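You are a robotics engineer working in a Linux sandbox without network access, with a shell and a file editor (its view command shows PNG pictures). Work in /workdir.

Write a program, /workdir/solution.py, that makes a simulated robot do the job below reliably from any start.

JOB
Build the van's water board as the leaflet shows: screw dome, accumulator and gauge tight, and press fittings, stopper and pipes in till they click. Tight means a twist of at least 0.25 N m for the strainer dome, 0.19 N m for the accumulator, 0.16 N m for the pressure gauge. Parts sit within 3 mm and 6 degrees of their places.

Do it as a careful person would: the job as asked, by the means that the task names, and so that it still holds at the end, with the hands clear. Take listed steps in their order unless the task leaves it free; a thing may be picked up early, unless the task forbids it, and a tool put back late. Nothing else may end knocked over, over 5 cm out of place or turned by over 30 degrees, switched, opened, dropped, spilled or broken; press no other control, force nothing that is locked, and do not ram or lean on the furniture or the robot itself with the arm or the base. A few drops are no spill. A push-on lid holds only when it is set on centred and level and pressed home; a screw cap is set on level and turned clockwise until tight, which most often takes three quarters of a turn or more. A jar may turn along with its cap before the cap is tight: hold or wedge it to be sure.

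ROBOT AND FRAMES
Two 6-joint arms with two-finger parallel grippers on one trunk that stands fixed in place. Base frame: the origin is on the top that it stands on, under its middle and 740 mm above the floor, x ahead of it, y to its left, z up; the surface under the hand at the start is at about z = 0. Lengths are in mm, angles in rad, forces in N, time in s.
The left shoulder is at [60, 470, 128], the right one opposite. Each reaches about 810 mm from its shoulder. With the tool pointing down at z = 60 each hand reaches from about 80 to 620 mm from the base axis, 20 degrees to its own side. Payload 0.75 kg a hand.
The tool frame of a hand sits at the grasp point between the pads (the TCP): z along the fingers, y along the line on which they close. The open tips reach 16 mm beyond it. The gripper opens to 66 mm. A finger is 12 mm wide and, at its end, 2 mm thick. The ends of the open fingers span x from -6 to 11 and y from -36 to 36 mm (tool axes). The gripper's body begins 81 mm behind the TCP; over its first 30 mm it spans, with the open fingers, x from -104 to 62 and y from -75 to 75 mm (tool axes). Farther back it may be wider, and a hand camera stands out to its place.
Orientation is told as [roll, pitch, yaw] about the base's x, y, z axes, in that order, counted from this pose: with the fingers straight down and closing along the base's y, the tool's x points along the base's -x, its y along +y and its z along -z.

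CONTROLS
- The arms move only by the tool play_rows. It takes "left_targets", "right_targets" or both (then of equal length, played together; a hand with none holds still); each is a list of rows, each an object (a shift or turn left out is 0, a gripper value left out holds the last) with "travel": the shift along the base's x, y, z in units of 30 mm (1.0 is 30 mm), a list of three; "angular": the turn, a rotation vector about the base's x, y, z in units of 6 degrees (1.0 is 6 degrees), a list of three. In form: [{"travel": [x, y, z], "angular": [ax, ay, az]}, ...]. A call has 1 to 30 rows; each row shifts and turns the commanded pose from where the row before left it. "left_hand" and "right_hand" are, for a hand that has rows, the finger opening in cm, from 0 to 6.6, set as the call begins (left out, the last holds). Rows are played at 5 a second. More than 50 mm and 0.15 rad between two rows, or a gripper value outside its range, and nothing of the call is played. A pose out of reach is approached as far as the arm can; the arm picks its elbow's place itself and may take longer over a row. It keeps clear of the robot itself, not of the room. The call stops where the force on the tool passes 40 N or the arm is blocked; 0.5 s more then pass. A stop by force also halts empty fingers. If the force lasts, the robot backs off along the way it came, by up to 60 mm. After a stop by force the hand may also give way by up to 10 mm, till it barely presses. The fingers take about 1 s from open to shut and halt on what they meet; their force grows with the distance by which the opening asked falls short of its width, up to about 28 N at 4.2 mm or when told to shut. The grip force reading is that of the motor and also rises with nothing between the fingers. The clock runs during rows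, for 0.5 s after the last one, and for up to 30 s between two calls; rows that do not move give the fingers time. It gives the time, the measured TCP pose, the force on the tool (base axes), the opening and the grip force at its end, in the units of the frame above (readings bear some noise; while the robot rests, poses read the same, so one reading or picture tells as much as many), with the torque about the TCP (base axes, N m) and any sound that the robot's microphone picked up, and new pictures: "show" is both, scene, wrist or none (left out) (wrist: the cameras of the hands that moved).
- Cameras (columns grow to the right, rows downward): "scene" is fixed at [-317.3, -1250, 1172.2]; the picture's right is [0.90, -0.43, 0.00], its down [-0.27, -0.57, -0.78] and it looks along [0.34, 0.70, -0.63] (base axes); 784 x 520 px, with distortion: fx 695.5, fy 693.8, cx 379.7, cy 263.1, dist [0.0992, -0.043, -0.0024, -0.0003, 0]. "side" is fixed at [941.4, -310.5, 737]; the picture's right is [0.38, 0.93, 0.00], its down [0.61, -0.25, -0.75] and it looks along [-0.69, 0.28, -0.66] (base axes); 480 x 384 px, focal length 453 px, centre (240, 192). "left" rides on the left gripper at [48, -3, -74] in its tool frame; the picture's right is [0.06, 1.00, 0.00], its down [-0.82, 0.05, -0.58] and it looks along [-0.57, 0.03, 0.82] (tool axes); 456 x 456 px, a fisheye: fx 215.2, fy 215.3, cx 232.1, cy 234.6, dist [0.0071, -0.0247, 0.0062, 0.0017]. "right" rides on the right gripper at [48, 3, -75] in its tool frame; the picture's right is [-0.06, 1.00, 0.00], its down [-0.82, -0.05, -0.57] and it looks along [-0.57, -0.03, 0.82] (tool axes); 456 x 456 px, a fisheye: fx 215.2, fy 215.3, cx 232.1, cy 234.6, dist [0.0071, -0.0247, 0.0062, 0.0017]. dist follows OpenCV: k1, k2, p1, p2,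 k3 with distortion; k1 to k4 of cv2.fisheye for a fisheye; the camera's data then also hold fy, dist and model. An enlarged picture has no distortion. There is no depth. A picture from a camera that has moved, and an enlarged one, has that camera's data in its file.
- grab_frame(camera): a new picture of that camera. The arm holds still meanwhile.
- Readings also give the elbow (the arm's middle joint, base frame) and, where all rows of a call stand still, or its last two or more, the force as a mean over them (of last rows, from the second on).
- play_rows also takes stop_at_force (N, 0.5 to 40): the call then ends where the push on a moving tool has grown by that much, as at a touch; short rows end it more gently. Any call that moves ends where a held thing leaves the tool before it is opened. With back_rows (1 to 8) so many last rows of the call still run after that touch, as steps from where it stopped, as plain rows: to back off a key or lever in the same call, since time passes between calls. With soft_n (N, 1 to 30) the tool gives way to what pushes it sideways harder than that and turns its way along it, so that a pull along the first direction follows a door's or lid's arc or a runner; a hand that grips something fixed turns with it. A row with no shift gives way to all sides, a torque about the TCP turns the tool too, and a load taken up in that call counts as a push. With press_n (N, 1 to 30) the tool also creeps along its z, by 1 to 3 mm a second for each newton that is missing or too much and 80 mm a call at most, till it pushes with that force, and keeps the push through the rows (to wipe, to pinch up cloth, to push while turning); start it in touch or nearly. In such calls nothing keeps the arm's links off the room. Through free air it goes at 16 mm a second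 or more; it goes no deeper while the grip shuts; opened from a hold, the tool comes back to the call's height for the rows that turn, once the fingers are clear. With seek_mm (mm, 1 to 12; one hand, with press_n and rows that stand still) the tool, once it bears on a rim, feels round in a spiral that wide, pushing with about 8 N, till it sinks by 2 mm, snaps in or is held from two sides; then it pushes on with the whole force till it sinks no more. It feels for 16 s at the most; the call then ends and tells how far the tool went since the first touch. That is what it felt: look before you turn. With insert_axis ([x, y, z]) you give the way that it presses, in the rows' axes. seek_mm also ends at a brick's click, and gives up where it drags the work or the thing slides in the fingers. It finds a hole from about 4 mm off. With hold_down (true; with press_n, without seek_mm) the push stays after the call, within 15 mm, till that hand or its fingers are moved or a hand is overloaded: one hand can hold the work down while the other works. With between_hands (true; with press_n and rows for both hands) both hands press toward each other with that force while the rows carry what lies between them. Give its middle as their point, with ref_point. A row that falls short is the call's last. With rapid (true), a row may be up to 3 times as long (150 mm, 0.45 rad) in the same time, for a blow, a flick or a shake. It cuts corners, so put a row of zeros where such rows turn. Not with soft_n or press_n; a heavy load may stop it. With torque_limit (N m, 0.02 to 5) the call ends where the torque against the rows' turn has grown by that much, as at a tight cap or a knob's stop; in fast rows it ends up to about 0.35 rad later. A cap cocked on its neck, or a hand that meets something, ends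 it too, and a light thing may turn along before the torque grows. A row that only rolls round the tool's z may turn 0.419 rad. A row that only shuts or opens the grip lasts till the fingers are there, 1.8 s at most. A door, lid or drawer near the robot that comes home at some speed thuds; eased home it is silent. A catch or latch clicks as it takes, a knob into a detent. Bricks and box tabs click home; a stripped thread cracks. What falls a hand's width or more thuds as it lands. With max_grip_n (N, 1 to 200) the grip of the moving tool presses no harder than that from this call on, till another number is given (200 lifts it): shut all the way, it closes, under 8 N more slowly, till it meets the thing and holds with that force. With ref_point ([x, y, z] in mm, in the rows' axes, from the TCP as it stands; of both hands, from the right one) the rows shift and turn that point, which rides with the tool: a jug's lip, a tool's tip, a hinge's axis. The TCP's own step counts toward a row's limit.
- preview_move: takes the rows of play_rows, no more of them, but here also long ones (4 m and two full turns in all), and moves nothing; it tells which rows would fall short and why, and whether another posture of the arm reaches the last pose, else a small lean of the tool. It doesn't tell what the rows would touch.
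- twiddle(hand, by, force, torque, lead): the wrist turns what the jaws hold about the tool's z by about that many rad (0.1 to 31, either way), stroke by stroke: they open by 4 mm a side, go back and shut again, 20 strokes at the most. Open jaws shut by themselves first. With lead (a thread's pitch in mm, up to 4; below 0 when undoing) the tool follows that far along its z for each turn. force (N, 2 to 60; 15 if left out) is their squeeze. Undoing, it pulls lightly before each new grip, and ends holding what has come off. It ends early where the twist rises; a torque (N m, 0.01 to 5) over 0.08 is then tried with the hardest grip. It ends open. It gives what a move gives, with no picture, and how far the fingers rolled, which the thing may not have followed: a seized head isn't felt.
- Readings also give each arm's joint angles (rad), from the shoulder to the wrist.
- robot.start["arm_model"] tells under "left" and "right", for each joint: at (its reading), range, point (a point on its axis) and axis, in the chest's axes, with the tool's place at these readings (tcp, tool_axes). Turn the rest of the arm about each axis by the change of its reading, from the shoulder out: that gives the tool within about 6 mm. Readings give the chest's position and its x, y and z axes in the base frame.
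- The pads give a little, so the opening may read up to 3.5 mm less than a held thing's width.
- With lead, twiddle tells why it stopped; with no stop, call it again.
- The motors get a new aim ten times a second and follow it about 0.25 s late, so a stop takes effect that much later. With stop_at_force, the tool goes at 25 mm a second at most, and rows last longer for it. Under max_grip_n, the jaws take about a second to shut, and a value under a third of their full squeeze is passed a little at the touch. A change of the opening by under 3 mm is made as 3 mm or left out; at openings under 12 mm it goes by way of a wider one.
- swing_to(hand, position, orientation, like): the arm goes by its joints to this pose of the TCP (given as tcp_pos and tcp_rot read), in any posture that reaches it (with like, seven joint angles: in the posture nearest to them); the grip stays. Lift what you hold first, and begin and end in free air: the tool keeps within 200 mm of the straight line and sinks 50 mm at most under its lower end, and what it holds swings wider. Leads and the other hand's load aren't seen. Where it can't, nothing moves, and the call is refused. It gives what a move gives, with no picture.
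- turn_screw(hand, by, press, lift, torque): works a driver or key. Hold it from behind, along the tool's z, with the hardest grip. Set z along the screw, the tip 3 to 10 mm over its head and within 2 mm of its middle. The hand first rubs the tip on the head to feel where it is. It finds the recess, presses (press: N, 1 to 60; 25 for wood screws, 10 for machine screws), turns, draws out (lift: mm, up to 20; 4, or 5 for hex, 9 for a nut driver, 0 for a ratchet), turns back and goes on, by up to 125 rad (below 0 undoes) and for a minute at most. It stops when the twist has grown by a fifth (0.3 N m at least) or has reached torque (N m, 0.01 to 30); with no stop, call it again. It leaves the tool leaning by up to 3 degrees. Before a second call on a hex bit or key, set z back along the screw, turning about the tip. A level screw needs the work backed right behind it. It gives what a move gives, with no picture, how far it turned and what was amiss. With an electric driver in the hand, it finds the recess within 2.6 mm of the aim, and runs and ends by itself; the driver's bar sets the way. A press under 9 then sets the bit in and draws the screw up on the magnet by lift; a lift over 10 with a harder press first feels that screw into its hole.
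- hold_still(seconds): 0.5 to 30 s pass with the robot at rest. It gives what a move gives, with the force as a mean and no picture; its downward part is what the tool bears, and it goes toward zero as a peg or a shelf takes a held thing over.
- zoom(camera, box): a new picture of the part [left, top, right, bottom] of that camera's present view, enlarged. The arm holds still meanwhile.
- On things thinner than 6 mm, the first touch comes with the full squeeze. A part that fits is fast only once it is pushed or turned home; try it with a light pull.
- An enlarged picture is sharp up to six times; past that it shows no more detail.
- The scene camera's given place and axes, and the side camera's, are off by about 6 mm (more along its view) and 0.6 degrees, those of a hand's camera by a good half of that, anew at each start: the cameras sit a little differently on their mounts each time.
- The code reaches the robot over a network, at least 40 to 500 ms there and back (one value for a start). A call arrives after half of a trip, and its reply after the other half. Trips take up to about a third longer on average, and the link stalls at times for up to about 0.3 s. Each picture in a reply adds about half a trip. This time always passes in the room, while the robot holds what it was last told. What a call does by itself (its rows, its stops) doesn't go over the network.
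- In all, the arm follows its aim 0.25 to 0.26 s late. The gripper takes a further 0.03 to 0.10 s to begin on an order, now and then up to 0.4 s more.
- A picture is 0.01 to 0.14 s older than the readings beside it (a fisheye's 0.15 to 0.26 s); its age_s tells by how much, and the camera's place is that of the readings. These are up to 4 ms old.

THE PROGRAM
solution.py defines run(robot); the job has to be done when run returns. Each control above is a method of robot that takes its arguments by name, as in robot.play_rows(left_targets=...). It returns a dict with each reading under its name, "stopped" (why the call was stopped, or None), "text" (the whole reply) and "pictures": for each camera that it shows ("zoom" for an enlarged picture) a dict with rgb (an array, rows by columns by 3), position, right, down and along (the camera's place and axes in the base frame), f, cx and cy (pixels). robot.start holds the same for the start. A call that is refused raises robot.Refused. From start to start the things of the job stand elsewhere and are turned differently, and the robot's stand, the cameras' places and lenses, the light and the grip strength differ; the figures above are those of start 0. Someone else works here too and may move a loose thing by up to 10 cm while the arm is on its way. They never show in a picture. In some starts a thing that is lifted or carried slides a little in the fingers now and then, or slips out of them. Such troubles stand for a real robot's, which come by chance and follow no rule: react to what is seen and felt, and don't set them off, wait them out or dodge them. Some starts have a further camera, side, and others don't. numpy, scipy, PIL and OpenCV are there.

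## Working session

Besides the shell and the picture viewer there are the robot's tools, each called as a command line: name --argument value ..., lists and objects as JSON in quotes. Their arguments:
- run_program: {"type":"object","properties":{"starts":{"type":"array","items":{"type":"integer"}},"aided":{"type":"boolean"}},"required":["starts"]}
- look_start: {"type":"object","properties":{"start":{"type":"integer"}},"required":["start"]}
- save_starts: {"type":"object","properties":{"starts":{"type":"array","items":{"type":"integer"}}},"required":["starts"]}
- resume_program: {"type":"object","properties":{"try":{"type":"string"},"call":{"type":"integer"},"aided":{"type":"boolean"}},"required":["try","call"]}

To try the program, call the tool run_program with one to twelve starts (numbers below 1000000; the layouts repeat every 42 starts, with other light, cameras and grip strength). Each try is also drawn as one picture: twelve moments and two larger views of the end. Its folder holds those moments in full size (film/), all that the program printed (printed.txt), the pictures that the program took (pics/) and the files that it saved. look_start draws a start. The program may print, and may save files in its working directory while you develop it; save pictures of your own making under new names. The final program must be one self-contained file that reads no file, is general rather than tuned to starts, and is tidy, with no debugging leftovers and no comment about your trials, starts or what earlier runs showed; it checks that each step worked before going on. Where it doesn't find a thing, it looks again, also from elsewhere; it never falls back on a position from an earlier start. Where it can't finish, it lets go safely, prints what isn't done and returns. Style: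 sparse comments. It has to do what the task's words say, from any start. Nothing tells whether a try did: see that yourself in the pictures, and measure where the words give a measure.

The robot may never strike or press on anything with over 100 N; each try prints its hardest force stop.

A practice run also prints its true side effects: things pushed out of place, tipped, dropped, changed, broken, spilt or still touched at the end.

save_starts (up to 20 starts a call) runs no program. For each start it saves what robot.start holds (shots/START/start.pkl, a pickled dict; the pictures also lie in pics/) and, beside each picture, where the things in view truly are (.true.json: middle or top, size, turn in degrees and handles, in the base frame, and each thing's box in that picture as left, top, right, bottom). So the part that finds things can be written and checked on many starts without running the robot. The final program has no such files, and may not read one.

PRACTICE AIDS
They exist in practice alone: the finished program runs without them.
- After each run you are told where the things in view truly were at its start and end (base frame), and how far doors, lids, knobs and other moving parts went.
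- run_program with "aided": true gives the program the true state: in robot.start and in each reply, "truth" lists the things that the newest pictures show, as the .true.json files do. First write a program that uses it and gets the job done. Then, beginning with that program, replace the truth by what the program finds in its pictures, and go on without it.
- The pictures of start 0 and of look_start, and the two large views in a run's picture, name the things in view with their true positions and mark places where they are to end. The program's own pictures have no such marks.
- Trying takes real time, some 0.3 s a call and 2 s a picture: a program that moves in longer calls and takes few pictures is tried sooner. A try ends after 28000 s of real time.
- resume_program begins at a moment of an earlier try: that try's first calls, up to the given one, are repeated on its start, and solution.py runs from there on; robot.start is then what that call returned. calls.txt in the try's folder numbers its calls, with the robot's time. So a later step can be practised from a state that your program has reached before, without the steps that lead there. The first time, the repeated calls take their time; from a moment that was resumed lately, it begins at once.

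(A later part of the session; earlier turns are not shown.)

```bash
cd /workdir && ls && wc -l src/*.py && cat src/80_job.py
```

```text
build.sh
pics
runs
shots
solution.py
src
start0
tmp
  104 src/10_base.py
  195 src/20_shapes.py
  217 src/30_view.py
  112 src/40_world.py
  157 src/50_find.py
  284 src/60_arm.py
  231 src/70_cell.py
  146 src/75_plan.py
  279 src/80_job.py
 1725 total
# ---------------------------------------------------------------- the job

class Seat(NamedTuple):
    """Where a part goes. The heights are those of its lower end: fastened, set in loosely, at the mouth, and clear."""
    place: tuple
    home: float
    loose: float
    mouth: float
    clear: float
    grip_height: float = 0
    squeeze: float = 200
    twist: float = 0
    clicks: bool = False
    needs: str = None

    def at(self, height):
        return at([*self.place, height])


SEATS = {
    "seal": Seat(STRAINER, 49, 59, 61, 65),
    "screen": Seat(STRAINER, 51, 51, 61, 61, squeeze=14, needs="seal"),
    "dome": Seat(STRAINER, 53, 59, 61, 96, 30, squeeze=16, twist=0.25, needs="screen"),
    "accumulator": Seat(TANK_BOSS, 43, 49.5, 55, 55, 78, twist=0.19),
    "gauge": Seat(GAUGE_BOSS, 43, 48.5, 55, 55, 42, twist=0.16),
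    **{f"{name} fitting": Seat(PORTS[name], 37, 38.5, 55, 55, 50, clicks=True) for name in COLOURS},
    "stopper": Seat(PORTS["spare"], 37, 39.5, 55, 55, clicks=True),
    **{f"{name} pipe": Seat(PORTS[name], 79, 80.5, 97, 97, 54, clicks=True, needs=f"{name} fitting") for name in COLOURS},
}
FINGERTIP = 16.5


def seated(part, height, within=3.0):
    """Tells whether the part stands over its seat with its lower end no higher than that."""
    upward = abs(part.axis[2]) if part.kind in REVERSIBLE else part.axis[2]
    end = part.centre - part.axis * np.sign(part.axis[2]) * part.length / 2
    return (part.seen and upward > np.cos(0.04 * within) and norm(end[:2] - SEATS[part.name].place) < within
            and end[2] < height + within * 0.7)


class Job(Cell):
    taken = None

    def install(self, part):
        seat = SEATS[part.name]
        for _ in range(14):
            try:
                if not part.seen:
                    self.search(part)
                if not seated(part, seat.loose, 4.5):
                    self.move(part)
                elif seat.twist:
                    self.screw(part)
                elif seat.clicks:
                    self.push_home(part)
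                elif not seated(part, seat.home, 2):
                    self.push_down(part)
                if seated(part, seat.home) if part.fast else not (seat.twist or seat.clicks) and seated(part, seat.home, 2):
                    part.done = True
                    return
            except (Trouble, self.robot.Refused) as trouble:
                print(f"{part.name}: {trouble}")
                self.let_go()

    def let_go(self):
        """Puts back what a hand holds, and draws the hands away from what is near them."""
        for arm in self.arms:
            with contextlib.suppress(Trouble, self.robot.Refused):
                if arm.held:
                    arm.glide(shifted(arm.T, Z * LIFT))
                    self.set_down(arm.held, self.taken)
            with contextlib.suppress(Trouble, self.robot.Refused):
                if arm.held:
                    arm.glide(dropped(arm.held, arm.held.T) @ inv(arm.hold), push=0)
                    arm.held.seen = False
            with contextlib.suppress(Trouble, self.robot.Refused):
                if arm.held or arm.room(arm.q[None], self.obstacles(), 12)[0] < 10:
                    self.release(arm, min(arm.width + 12, OPEN))

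    def move(self, part):
        """Takes the part to its seat, or to a place from which it can be taken there."""
        seat = SEATS[part.name]
        goal = seat.at(seat.clear if part.kind == "seal" else seat.loose)
        take, put = plan(part, goal, seat.clear + 22 - goal[2, 3], self.arms, self.obstacles(but=[part]))
        part.T, part.fast = take.T, False
        self.pick(part, take)
        if put.T is not goal:
            return self.set_down(part, put)
        if part.kind == "seal":
            self.hover(part, put)
            put.arm.reach(self.carrying(put, goal), 0.6)
        else:
            self.insert(part, put)
        self.release(put.arm, put.opening)
        self.check(part)

    def pick(self, part, take):
        arm = take.arm
        self.park(self.other(arm))
        arm.grip(take.opening)
        self.travel(arm, arm.solve(backed(take.tool, APPROACH))[0])
        if not self.track(part, [self.look(arm)], [2, 2, 0.7], [0.02, 0.02, 0.06]):
            raise Trouble("it is not where it was")
        middle = apply(take.T, part.middle)
        tool = shifted(pose(between(take.T[:3, 2], part.axis), np.zeros(3)) @ shifted(take.tool, -middle), part.centre)
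        arm.reach(backed(tool, 32), 2)
        if arm.reach(tool, 1.2, step=7) > 4:
            part.seen = False
            raise Trouble("the fingers do not get round it")
        arm.grip(0, SEATS[part.name].squeeze)
        if not -4 < arm.width - take.span < 2:
            part.seen = False
            raise Trouble("the fingers missed it")
        slip = gap(inv(arm.T) @ tool, np.eye(4)) * [1, 0, 1, 0, 1, 0]
        arm.held, arm.hold = part, nudged(np.eye(4), slip) @ inv(tool) @ part.T
        self.taken = take._replace(T=part.T)
        arm.glide(shifted(arm.T, Z * LIFT), step=7)

    @staticmethod
    def carrying(put, T):
        """The tool's pose, turned as in the plan, that has the held part at T."""
        tools = T @ pose(spin(2, compass(720)), np.zeros(3)) @ inv(put.arm.hold)
        return tools[norm(gap(tools, put.tool)[:, 3:]).argmin()]

    @staticmethod
    def release(arm, opening):
        arm.held = None
        arm.grip(opening)
        arm.glide(backed(arm.T, APPROACH))

    def set_down(self, part, put):
        arm = put.arm
        self.travel(arm, arm.solve(self.carrying(put, shifted(put.T, Z * LIFT)))[0])
        with contextlib.suppress(Trouble):
            self.measure(arm, [self.look(arm)])
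        arm.reach(self.carrying(put, shifted(put.T, Z * 4)), 1.5)
        arm.glide(self.carrying(put, put.T), push=1)
        self.release(arm, put.opening)
        self.track(part, [self.look(arm)], [4, 4, 0.7], [0.02, 0.02, 0.1])

    def hover(self, part, put):
        """Holds the part just over its seat, measured from two sides."""
        arm, seat = put.arm, SEATS[part.name]
        self.travel(arm, arm.solve(self.carrying(put, seat.at(seat.clear + 22)))[0])
        watcher = self.other(arm)
        watcher.grip(OPEN)
        self.measure(arm, self.inspect(watcher, np.r_[seat.place, seat.clear + 8], 150, [self.look(arm)], but=[part]))
        arm.reach(self.carrying(put, seat.at(seat.clear + 6)), 2.5)
        self.measure(arm, [self.look(arm), self.look(watcher)])

    def insert(self, part, put):
        arm, seat = put.arm, SEATS[part.name]
        for _ in range(3):
            self.hover(part, put)
            if self.enter(part, put):
                break
            arm.glide(self.carrying(put, seat.at(seat.clear + 10)))
        else:
            raise Trouble("it does not go in")
        arm.glide(self.carrying(put, seat.at(seat.loose)), step=3, push=3)
        if seat.clicks and seat.grip_height and angle(arm.T[:3, 2], -Z) < 1:
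            part.fast = self.click(arm, (14, 22, 28))
        arm.press(0)

    def enter(self, part, put):
        """Lowers the part into the mouth, circling if it stands on the rim. Tells whether it went in."""
        arm, seat = put.arm, SEATS[part.name]
        inside = max(seat.mouth - 3.5, seat.loose + 2.5)
        arm.reach(self.carrying(put, seat.at(seat.mouth + 2.5)), 0.7, step=6)
        arm.glide(self.carrying(put, seat.at(inside - 2)), step=2, push=3)
        for radius in (1.2, 2.2, 3.2):
            if part.T[2, 3] > inside:
                circle = shifted(self.carrying(put, seat.at(inside)), spin(2, compass(12)) @ X * radius)
                arm.follow(arm.solve(circle)[0], step=1, push=4)
        return part.T[2, 3] < inside

    def click(self, arm, pushes):
        """Pushes ever harder until it clicks. Tells whether it did."""
        self.state["sounds"].clear()
        for push in pushes:
            arm.press(push)
            if re.search("snap|click", " ".join(self.state["sounds"])):
                return True
        return False

    def check(self, part):
        """Looks from two sides at how the part stands in its seat."""
        seat = SEATS[part.name]
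        middle = np.r_[seat.place, seat.home + part.length / 2]
        views = []
        for arm in sorted(self.arms, key=lambda arm: norm(arm.T[:3, 3] - middle)):
            if norm(arm.T[:3, 3] - middle) < 200:
                views.append(self.look(arm))
            else:
                views = self.inspect(arm, middle, 170, views, but=[part])
        self.track(part, views, also=[seat.at(seat.home), seat.at(seat.loose)])

    @contextlib.contextmanager
    def straddling(self, part, height, opening, roll=0.0):
        """Keeps a hand over the seated part, in line with it, with the TCP at that height of the part."""
        place = np.r_[SEATS[part.name].place, part.centre[2] - part.length / 2 + height]
        arm = min(self.arms, key=lambda arm: norm(arm.shoulder - place))
        lean, turn = grid((0, 0.25, 0.5), np.linspace(-np.pi / 2, np.pi / 2, 13)).T
        tools = aim(place, arm.heading(place), np.array([0 * lean, lean, lean]), turn)
        tools[2] = backed(tools[2], max(part.length - height + 32, 20))
        q, slack = arm.solve(tools)
        obstacles = self.obstacles(but=[part])
        room = np.min([arm.body_room(way, obstacles, 8) for way in q], 0)
        best = (lean + np.abs(turn - roll) - room / 2 + 40 * np.maximum(0.2 - slack[2], 0)).argmin()
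        self.park(self.other(arm))
        arm.grip(opening)
        self.travel(arm, q[2, best])
        self.look(arm)
        arm.reach(tools[2, best], 1.5)
        if lean[best]:
            arm.glide(tools[1, best], step=7)
        arm.reach(tools[0, best], 0.7, step=7)
        yield arm
        arm.press(0)
        arm.grip(opening)
        arm.follow(q[:, best], step=10)

    def push_down(self, part):
        """Pushes the seal down the neck with both fingertips, or the screen into its recess."""
        seat = SEATS[part.name]
        with self.straddling(part, part.length + FINGERTIP + 3, 47.5 if part.kind == "seal" else 12,
                             RANDOM.uniform(-1.5, 1.5)) as arm:
            arm.glide(shifted(arm.T, Z * (seat.home + part.length + FINGERTIP - arm.T[2, 3])), step=2, push=3)
            for push in (8, 16, 24):
                arm.press(push)
                if arm.T[2, 3] < seat.home + part.length + FINGERTIP + 0.5:
                    break
        self.check(part)

    def push_home(self, part):
        height = SEATS[part.name].grip_height
        with self.straddling(part, height or part.length + FINGERTIP + 2, 2 * part.radius + 12 if height else 0) as arm:
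            arm.grip(0)
            part.fast = self.click(arm, (5, 16, 24, 29, 33))
        self.check(part)
        part.fast = part.fast or seated(part, SEATS[part.name].home - 1.5)

    def screw(self, part):
        seat = SEATS[part.name]
        opening = min(2 * part.radius + 12, OPEN)
        with self.straddling(part, seat.grip_height, opening) as arm:
            place = np.r_[seat.place, arm.T[2, 3]]
            for squeeze, pieces in [(8, 10)] * 5 + [(12, 3), (17, 3), (23, 3), (200, 4)]:
                q = np.r_[arm.q[:5], -2.5 * arm.sign]
                arm.follow([q])
                arm.reach(pose(between(arm.T[:3, 2], -Z) @ arm.T[:3, :3], np.r_[seat.place, arm.T[2, 3]]), 0.8)
                arm.grip(0, squeeze)
                q = arm.q
                for _ in range(pieces):
                    q[5] = arm.q[5] + 0.5 * arm.sign
                    arm.follow([q], push=3)
                    log('   lag', int(1000 * arm.sign * (arm.order - arm.q)[5]), 'M', arm.read('torque'), arm.width)
                arm.press(0)
                arm.grip(opening)
                self.look(arm)
                log('TRUTH', squeeze, [(t['yaw'], t['foot_top_z'][0]) for t in self.robot.last.get('truth', []) if part.name in t['name'] and 'seal' not in t['name']])
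            part.fast = True
        self.check(part)

    def build(self):
        for arm in self.arms:
            self.look(arm, self.robot.start["pictures"][arm.name])
        for name, seat in SEATS.items():
            if not seat.needs or self.parts[seat.needs].done:
                self.install(self.parts[name])
        for arm in self.arms * 2:
            with contextlib.suppress(Trouble, self.robot.Refused):
                self.park(arm)
        undone = [name for name in SEATS if not self.parts[name].done]
        print("Not done: " + ", ".join(undone) if undone else "The water board is built.")


def run(robot):
    Job(robot).build()
```

```bash
cd /workdir && cat src/60_arm.py && cat tmp/x_log.py && cat tmp/show.sh build.sh
```

```text
# ---------------------------------------------------------------- the arms

UPPER_ARM, FOREARM, HAND = np.array([59.55, 0, 300]), 300.0, 199.8
FLANGE = np.array([[0, 0, 1.0], [0, 1, 0], [-1, 0, 0]])
DOWN = np.diag([-1.0, 1.0, -1.0])
JOINT_LOW = np.array([-1.6, -1.7, 0.27, -2.8, 0.28, -2.95])
JOINT_HIGH = np.array([2.4, 1.18, 2.85, 2.8, 2.12, 2.95])
LOADED = np.eye(6)[[1, 2, 4]]
OPEN = 66.0
# Expected size of the model's errors: joint zeros, sag of three joints, place of the base, camera mount.
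ERROR_SPREAD = np.r_[[0.05] * 6, [0.015] * 3, 10, 50, 3, [3] * 3, [0.007] * 3]
MODEL_NOISE = np.r_[[0.6] * 3, [0.002] * 3]
POSE_NOISE, JOINT_NOISE = np.r_[[0.1] * 3, [0.0008] * 3], 0.0006
# A joint is a spring (N mm per rad) that droops under the arm's weight and sticks within its play.
STIFFNESS = np.array([185, 185, 185, 120, 120, 20]) * 1e3
DROOP = np.array([0, 17.2, 8.8, 0, 2.7, 0]) / 1e3
PLAY, PLAY_BY_LOAD = np.array([[5.3, 4, 6.9, 1.7, 1.4, 4.6], [0, 6, 0, 0, 0, 0]]) / 1e3

FINGER = Hull([(x, y, z) for z, xs, ys in ((16.5, (-3.5, 8), (0, 2)), (-35, (-23, 22), (4, 26)),
                                           (-50, (-29, 29), (5.4, 27.5)), (-75, (-20, 20), (6, 27.5)))
               for x in xs for y in ys], BLACK)
PALM = [Box((-20, 20), (-76, 76), (-99, -62), BLACK), Box((-38, 20), (-25, 25), (-135, -86), BLACK),
        Hull([(x, y, z) for x, z in ((-103, -96), (-117, -116), (-117, -140), (-30, -140), (-30, -118), (-62, -113))
              for y in (-24, 24)], BLACK)]
CAMERA_BOX = Box((41, 62), (-11, 11), (-125, -73), BLACK)
HAND_HUB = Lathe([(0, -215), (38, -215, BLACK), (38, -130, BLACK), (0, -130, BLACK)])
LINK = Lathe([(0, -30), (50, -30, BLACK), (50, 330, BLACK), (0, 330, BLACK)])
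FOOT = Lathe([(115, 0), (115, 22, BLACK), (72, 22, BLACK), (72, 150, BLACK), (0, 150, BLACK)])
MAST = Lathe([(52, 0), (52, 50, GREY), (35, 50, GREY), (35, 130, BLACK), (0, 130, BLACK)])
POLE = Lathe([(35, 0), (35, 800, BLACK)])


def dots(hull, step):
    return np.r_[hull.skin(step)[0], hull.lines[0][::int(step)], hull.points]


FINGER_DOTS = np.r_[[p for p in dots(FINGER, 3) if p[2] > 6], [p for p in dots(FINGER, 9) if p[2] > -62]]
PALM_DOTS = np.concatenate([dots(solid, 14) for solid in PALM + [CAMERA_BOX]])


def aim(place, heading, tilt=0.0, roll=0.0):
    """A tool pose that points down, but leans by tilt toward the heading."""
    return pose(spin(2, heading) @ spin(1, -np.asarray(tilt)) @ DOWN @ spin(2, roll), place)


def backed(T, distance):
    return shifted(T, -distance * T[..., :3, 2])


def jaws(width):
    return pose(np.eye(3), Y * width / 2), pose(np.diag([1, -1, 1]), -Y * width / 2)


def loads(q):
    """How hard the arm's weight turns each joint."""
    pitch = q[..., 1] + q[..., 2] - np.pi / 2
    hand = np.cos(pitch) * np.cos(q[..., 4]) - np.sin(pitch) * np.sin(q[..., 4]) * np.cos(q[..., 3])
    wrist = np.cos(pitch) * np.cos(q[..., 4]) * np.cos(q[..., 3]) - np.sin(pitch) * np.sin(q[..., 4])
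    elbow = np.cos(pitch) + 0.2 * hand
    return np.stack([np.sin(q[..., 1] + 0.2) + 0.6 * elbow, elbow, 0.3 * wrist], -1) @ LOADED


class Trouble(Exception):
    """A step did not go as planned."""


class FellShort(Trouble):
    """An arm did not reach a pose."""


class Arm:
    """One arm. Joint angles are always as read; tool() and solve() allow for the errors found so far."""

    def __init__(self, robot, name, state):
        self.robot, self.name, self.state = robot, name, state
        self.sign = -1 if name == "left" else 1
        self.errors = np.zeros(len(ERROR_SPREAD))
        self.doubt = np.diag(ERROR_SPREAD ** 2)
        self.sightings = []
        self.held = self.hold = None
        self.mount = inv(self.read_pose()) @ View(robot.start["pictures"][name]).T
        self.order = self.q

    def read(self, what):
        return np.array(self.state[f"{self.name}_{what}"], float)

    def read_pose(self):
        return pose(Rotation.from_euler("xyz", self.read("tcp_rot")).as_matrix() @ DOWN, self.read("tcp_pos"))

    @property
    def q(self):
        """The joint angles, sharpened by the finer reading of the tool's pose."""
        q = self.read("joint angles")[[0, 1, 3, 4, 5, 6]]
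        J = self.jacobian(q, self.nominal)
        weighted = J.T / POSE_NOISE ** 2
        return q + inv(weighted @ J + np.eye(6) / JOINT_NOISE ** 2) @ weighted @ gap(self.read_pose(), self.nominal(q))

    @property
    def width(self):
        return float(self.read("grip_width"))

    @property
    def T(self):
        return self.tool(self.q)

    @property
    def shoulder(self):
        return [60, -470 * self.sign, 128] + self.errors[9:12]

    def heading(self, place):
        return np.arctan2(place[1] - self.shoulder[1], place[0] - self.shoulder[0])

    @staticmethod
    def offsets(q, errors):
        return errors[..., :6] + loads(q) * (errors[..., 6:9] @ LOADED)

    def chain(self, q, errors):
        """The tool's pose and the elbow's place."""
        q = q + self.offsets(q, errors)
        R = spin(2, self.sign * q[..., 0]) @ spin(1, q[..., 1])
        elbow = [60, -470 * self.sign, 128] + errors[..., 9:12] + R @ UPPER_ARM
        R = R @ spin(1, q[..., 2] - np.pi / 2)
        wrist = elbow + R[..., 0] * FOREARM
        R = R @ spin(0, self.sign * q[..., 3]) @ spin(1, q[..., 4]) @ spin(0, self.sign * q[..., 5])
        return pose(R @ FLANGE, wrist + R[..., 0] * HAND), elbow

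    def tool(self, q):
        return self.chain(q, self.errors)[0]

    def nominal(self, q):
        return self.chain(q, np.zeros_like(self.errors))[0]

    @staticmethod
    def jacobian(q, model):
        return gap(model(q + 1e-4 * np.eye(6)), model(q)).T / 1e-4

    def lens_mount(self, errors):
        return nudged(self.mount, errors[..., 12:])

    def solve(self, T):
        """Joint angles for tool poses, and how far they stay within their ranges (below 0: out of reach)."""
        wrist = T[..., :3, 3] - HAND * T[..., :3, 2] - self.shoulder
        upper, crook = norm(UPPER_ARM), np.arctan2(UPPER_ARM[0], UPPER_ARM[2])
        heading = np.arctan2(wrist[..., 1], wrist[..., 0])
        bend = np.arccos(np.clip((norm(wrist) ** 2 - upper ** 2 - FOREARM ** 2) / (2 * upper * FOREARM), -1, 1))
        lean = (np.arctan2(norm(wrist[..., :2]), wrist[..., 2])
                - np.arctan2(FOREARM * np.sin(bend), upper + FOREARM * np.cos(bend)))
        M = spin(1, np.pi / 2 - lean - bend) @ spin(2, -heading) @ T[..., :3, :3] @ FLANGE.T
        q = np.stack([self.sign * heading, lean - crook, bend + crook, self.sign * np.arctan2(M[..., 1, 0], -M[..., 2, 0]),
                      np.arccos(np.clip(M[..., 0, 0], -1, 1)), self.sign * np.arctan2(M[..., 0, 1], M[..., 0, 2])], -1)
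        q = q - self.offsets(q - self.errors[:6], self.errors)
        return q, np.minimum(q - JOINT_LOW, JOINT_HIGH - q).min(-1)

    def camera(self, q):
        """The camera's poses at these joint angles, and their change with each of the model's errors."""
        trials = (self.errors + 1e-3 * np.r_[np.zeros((1, len(self.errors))), np.diag(ERROR_SPREAD)])[:, None]
        poses = self.chain(q, trials)[0] @ self.lens_mount(trials)
        return poses[0], np.moveaxis(gap(poses[1:], poses[0]), 0, -1) / (1e-3 * ERROR_SPREAD)

    def calibrate(self, T, information):
        """Refits the model to all camera poses seen so far, most closely to those near the present posture."""
        self.sightings.append((self.q, T, inv(information + 1e-6 * np.eye(6))))
        q, seen, blur = map(np.array, zip(*self.sightings))
        remoteness = 1.5 - 1.3 * np.exp(-norm(q - q[-1]) / 0.4 - np.arange(len(q))[::-1] / 8)
        weights = inv(blur + remoteness[:, None, None] ** 2 * np.diag(MODEL_NOISE ** 2))
        for round_ in range(5):
            model, J = self.camera(q)
            miss = gap(seen, model)
            misfit = np.einsum("ni,nij,nj->n", miss, weights, miss) * (round_ > 1)
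            weighted = np.swapaxes(J, 1, 2) @ weights / (1 + misfit / 40)[:, None, None]
            self.doubt = inv((weighted @ J).sum(0) + np.diag(ERROR_SPREAD ** -2))
            self.errors += self.doubt @ (np.einsum("nij,nj->i", weighted, miss) - self.errors / ERROR_SPREAD ** 2)

    def hand_solids(self):
        return [FINGER.placed(self.T @ jaw) for jaw in jaws(self.width)] + [solid.placed(self.T) for solid in PALM]

    def link_solids(self):
        T, elbow = self.chain(self.q, self.errors)
        wrist = T[:3, 3] - HAND * T[:3, 2]
        return [LINK.placed(at(self.shoulder, elbow - self.shoulder)), LINK.placed(at(elbow, wrist - elbow))]

    def solids(self):
        return self.hand_solids() + self.link_solids() + [CAMERA_BOX.placed(self.T), HAND_HUB.placed(self.T)]

    @staticmethod
    def finger_room(T, width, obstacles, cap):
        points = FINGER_DOTS + Y * np.reshape(width, (-1, 1, 1)) / 2
        return nearest(obstacles, apply(T, np.concatenate([points, points * [1, -1, 1]], 1)), cap).min(1)

    def body_room(self, q, obstacles, cap):
        T, elbow = self.chain(q, self.errors)
        forearm = T[:, :3, 3] - HAND * T[:, :3, 2] - elbow
        bones = np.concatenate([elbow[:, None] + np.linspace(0, 1, 8)[:, None] * forearm[:, None],
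                                apply(T, Z * [[-145], [-172]])], 1)
        return np.min([nearest(obstacles, points, cap + margin).min(1) - margin
                       for points, margin in ((apply(T, PALM_DOTS), 6), (bones, 48))], 0)

    def room(self, q, obstacles, cap):
        """The least gap, up to cap, between the obstacles and the arm with what it holds."""
        T = self.tool(q)
        room = np.minimum(self.finger_room(T, self.width, obstacles, cap), self.body_room(q, obstacles, cap))
        if self.held:
            room = np.minimum(room, nearest(obstacles, apply(T @ self.hold, self.held.shell), cap).min(1))
        return room

    def play(self, nudges, width=None, **options):
        """Plays rows, given as nudges in the frame of the readings."""
        rows = [{"travel": (d[:3] / 30).tolist(), "angular": (np.degrees(d[3:]) / 6).tolist()} for d in nudges]
        if width is not None:
            options[f"{self.name}_hand"] = float(np.clip(width, 0, OPEN)) / 10
        for first in range(0, len(rows), 30):
            self.state.update(self.robot.play_rows(**{f"{self.name}_targets": rows[first:first + 30]}, **options))
            self.state["sounds"] += re.findall(r"heard: (.*)", self.state["text"])
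            stopped, text = self.state["stopped"], self.state["text"]
            if stopped or "out of reach" in text:
                self.order = self.q + DROOP * loads(self.q)
            if self.held:
                self.held.T = self.T @ self.hold
                if "left the tool" in text or self.width < 2:
                    self.held.seen, self.held = False, None
                    raise Trouble("it slipped out of the fingers")
            if stopped or "out of reach" in text:
                raise Trouble(stopped) if stopped else FellShort("the arm fell short")

    def grip(self, width, force=200):
        if abs(width - self.width) > 1.5:
            self.play(np.zeros((2 if width else 5, 6)), width, max_grip_n=force)

    def command(self, orders):
        """Moves the springs' points of rest through these joint angles."""
        orders = np.array([self.order, *orders])
        poses = self.nominal(orders - DROOP * loads(orders))
        moves = gap(poses[1:], poses[:-1])
        pieces = np.maximum(norm(moves[:, :3]) / 48, norm(moves[:, 3:]) / 0.145).astype(int) + 1
        self.order = orders[-1]
        self.play([*np.repeat(moves / pieces[:, None], pieces, 0), np.zeros(6)])

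    def steps(self, stations, step):
        """Joint angles at most step mm apart that lead from the present ones through the stations."""
        stations = np.array([self.q, *stations])
        fine = np.concatenate([np.linspace(a, b, 40) for a, b in zip(stations, stations[1:])])
        poses = self.nominal(fine)
        moves = gap(poses[1:], poses[:-1])
        effort = np.r_[0, np.cumsum(np.max([norm(moves[:, :3]) / step, norm(moves[:, 3:]) / min(0.135, step / 100),
                                            np.abs(np.diff(fine, axis=0)).max(1) / 0.25], 0))]
        marks = np.linspace(0, effort[-1], int(effort[-1]) + 2)
        return np.stack([np.interp(marks, effort, joint) for joint in fine.T], 1)

    def follow(self, stations, step=40, push=None):
        """Goes through the stations, leading each joint by its play. With push (N, downward) a touch is expected."""
        path = self.steps(stations, step)
        play = PLAY + PLAY_BY_LOAD * np.abs(loads(path))
        leans = [np.clip((self.order - path[0]) / play[0], -1, 1)]
        for change in np.diff(path, axis=0):
            leans.append(np.clip(leans[-1] + change / 0.0005, -1, 1))
        self.command((path + play * leans)[1:] + self.strain(push or 0))
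        if push is None:
            miss = self.q - path[-1]
            self.order = self.order + miss - np.clip(miss * 0.6, -0.002, 0.002)

    def strain(self, push):
        return -push * self.jacobian(self.q, self.tool)[2] / STIFFNESS

    def press(self, push):
        """Builds up a downward push where the tool stands."""
        self.command(np.linspace(self.order, self.q + self.strain(push), 5)[1:])

    def glide(self, T, step=10, push=None):
        """Moves the tool to T in a straight line."""
        way = gap(T, self.T)
        share = np.linspace(0, 1, int(norm(way[:3]) / 10 + norm(way[3:]) / 0.05) + 2)[1:, None]
        self.follow(self.solve(nudged(self.T, share * way))[0], step, push)

    def reach(self, T, within=1.0, step=10):
        """Glides to T until the tool, or the end of what it holds, is within so many mm of its place."""
        point = self.hold[:3, 3] if self.held else np.zeros(3)
        for _ in range(4):
            self.glide(T, step)
            miss = norm((apply(T, point) - apply(self.T, point)) * [1, 1, 0.6])
            if miss < within:
                break
        return miss




import pickle,time,os,re,traceback,builtins
def print(*a,**k):
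    builtins.print(*a,**k)
    if 'file' not in k: log('!!',*a)
from PIL import Image
np.set_printoptions(linewidth=200,suppress=True,precision=2)
START=int(re.search(r'start(\d+)',os.getcwd()).group(1))
DBG=open('dbg.txt','w')
def fmt(x):
    if isinstance(x,np.ndarray): return '['+' '.join(fmt(v) for v in x)+']'
    if isinstance(x,(float,np.floating)): return ('%.2f'%x).replace('0.','.') if abs(x)<.995 else '%.1f'%x
    return str(x)
def log(*a): print(*[fmt(x) for x in a if not(isinstance(x,str) and not x)],file=DBG,flush=True)
class Spy:
    def __init__(s,r): s.r=r; s.start=r.start; s.Refused=r.Refused; s.n=0; s.last=r.start
    def __getattr__(s,k):
        def f(**a): s.n+=1; s.last=getattr(s.r,k)(**a); return s.last
        return f
_init=Cell.__init__
def init(self,robot): _init(self,Spy(robot)); CELL[:]=[self]
Cell.__init__=init; CELL=[]
_play=Arm.play
def play(self,nudges,width=None,**k):
    try: _play(self,nudges,width,**k)
    finally:
        s=self.state; T=self.T
        extra=[l[:260] for l in s['text'].split('\n') if not re.match(r'(t:|left_|right_|chest|left joints|right joints|stops so|stopped:)',l)]
        log(f"  #{self.robot.n} t{s['t']:.0f} {self.name[0]}{len(nudges)}",*(('tip',self.held.T[:3,3],self.held.axis[:2]) if self.held else (T[:3,3],np.degrees(angle(T[:3,2],-Z)))),'F',np.int32(self.read('wrist_force').round()),*(('w',self.width,float(self.read('grasp_force'))) if width is not None or self.held else ()),*extra,self.q if extra and 'reach' in extra[0] else '')
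Arm.play=play
_look=Cell.look; NV=[0]
def pack(v):
    v=copy.copy(v); v.rgb=cv2.imencode('.png',np.uint8(np.round(v.rgb*255/v.white)))[1]; v.usable=cv2.imencode('.png',np.uint8(v.usable))[1]; return dict(v.__dict__)
def look(self,arm,picture=None):
    e=arm.camera(arm.q[None])[0][0]; v=_look(self,arm,picture); NV[0]+=1; v.n=NV[0]
    log(f'  look{NV[0]} {arm.name[0]}',v.share,gap(v.T,e)[:3])
    pickle.dump(dict(view=pack(v),parts={n:p.T for n,p in self.parts.items()},done=[n for n,p in self.parts.items() if p.done],tool=arm.T,width=arm.width,arm=arm.name,held=[(a.held and a.held.name,a.hold) for a in self.arms],leaflet=self.leaflet and self.leaflet.T,errors=[a.errors for a in self.arms],cal=[(a.doubt,a.sightings,a.mount) for a in self.arms],state={k:x for k,x in self.state.items() if k not in('pictures','truth','arm_model')},truth=self.robot.last.get('truth')),open(f'v{NV[0]}.pkl','wb'))
    return v
Cell.look=look
NS=[0]
def snap(c,P,tag,size=130):
    for cam in ('side','scene'):
        if cam not in c.robot.start['pictures']: continue
        v=View(c.robot.start['pictures'][cam]); Q=np.asarray(P,float)-Y*np.mean([a.errors[10] for a in c.arms]); u,w=v.project(Q); h=size/2*v.focal[0]/norm(Q-v.eye)
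        try: r=c.robot.zoom(camera=cam,box=[int(u-h*1.25),int(w-h),int(u+h*1.25),int(w+h)])
        except c.robot.Refused as e: continue
        Image.fromarray(r['pictures']['zoom']['rgb']).save(f'z{NS[0]:02d}_{tag}.png'); break
    NS[0]+=1
def wrap(cls,name,before=None,after=None):
    f=getattr(cls,name)
    def g(self,*a,**k):
        x=before(self,*a,**k) if before else None; r=f(self,*a,**k)
        if after: after(self,r,x,*a,**k)
        return r
    setattr(cls,name,g)
for _n in ('pick','set_down','hover','search','push_down','push_home','screw','install','check'):
    if hasattr(Job,_n): wrap(Job,_n,lambda s,p,*a,_n=_n,**k: log(_n.upper(),p.name,*((a[0].arm.name,'tilt',np.degrees(angle(a[0].tool[:3,2],-Z)),'at',apply(inv(a[0].T),a[0].tool[:3,3])[2],'open',a[0].opening,a[0].T[:3,3],a[0].T[:3,2]) if a and isinstance(a[0],Hold) else ())))
wrap(Job,'measure',lambda s,a,v,*x:a.hold,lambda s,r,h,a,v,*x:log(' hold',[w.n for w in v],*[np.array(f[:3]) for f in r],gap(a.hold,h)*[1,1,1,57,57,57]))
wrap(Job,'accept',lambda s,p,f:p.T,lambda s,r,T,p,f:log(' seen' if r else ' UNSEEN',p.name,*((p.centre,p.axis) if r else ()),*(('moved',p.centre-apply(T,p.middle)) if r and T is not None else ()),*[np.array(x[:3]) for x in sorted(f,key=lambda x:-x.merit)[:2]]))
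wrap(Arm,'press',lambda s,p:log('  press',p))
def restore(robot,run,v):
    d=pickle.load(open(f'/workdir/runs/{run}/v{v}.pkl','rb')); s0=pickle.load(open(f'/workdir/shots/{START%42}/start.pkl','rb')); robot.start={**s0,**robot.start,'pictures':s0['pictures']}
    c=Job(robot); c.leaflet=LEAFLET.placed(d['leaflet'])
    for n,T in d['parts'].items(): c.parts[n].T=T; c.parts[n].seen=True; c.parts[n].done=n in d['done']
    for a,e,(h,H) in zip(c.arms,d['errors'],d['held']): a.errors=e; a.held=h and c.parts[h]; a.hold=H
    for a,x in zip(c.arms,d.get('cal',())): a.doubt,a.sightings,a.mount=x
    return c
#!/bin/bash
# show.sh run from [to] [width]
awk -v a="$2" -v b="${3:-@@@}" 'on&&$0~b{exit} $0~a{on=1} on' /workdir/runs/$1/dbg.txt | sed -E 's/^ +//' | cut -c1-${4:-200}
#!/bin/bash
# usage: build.sh [extra files appended]
cd /workdir
cat src/[0-9]*.py "$@" > solution.py
python -m py_compile solution.py && rm -rf __pycache__
```

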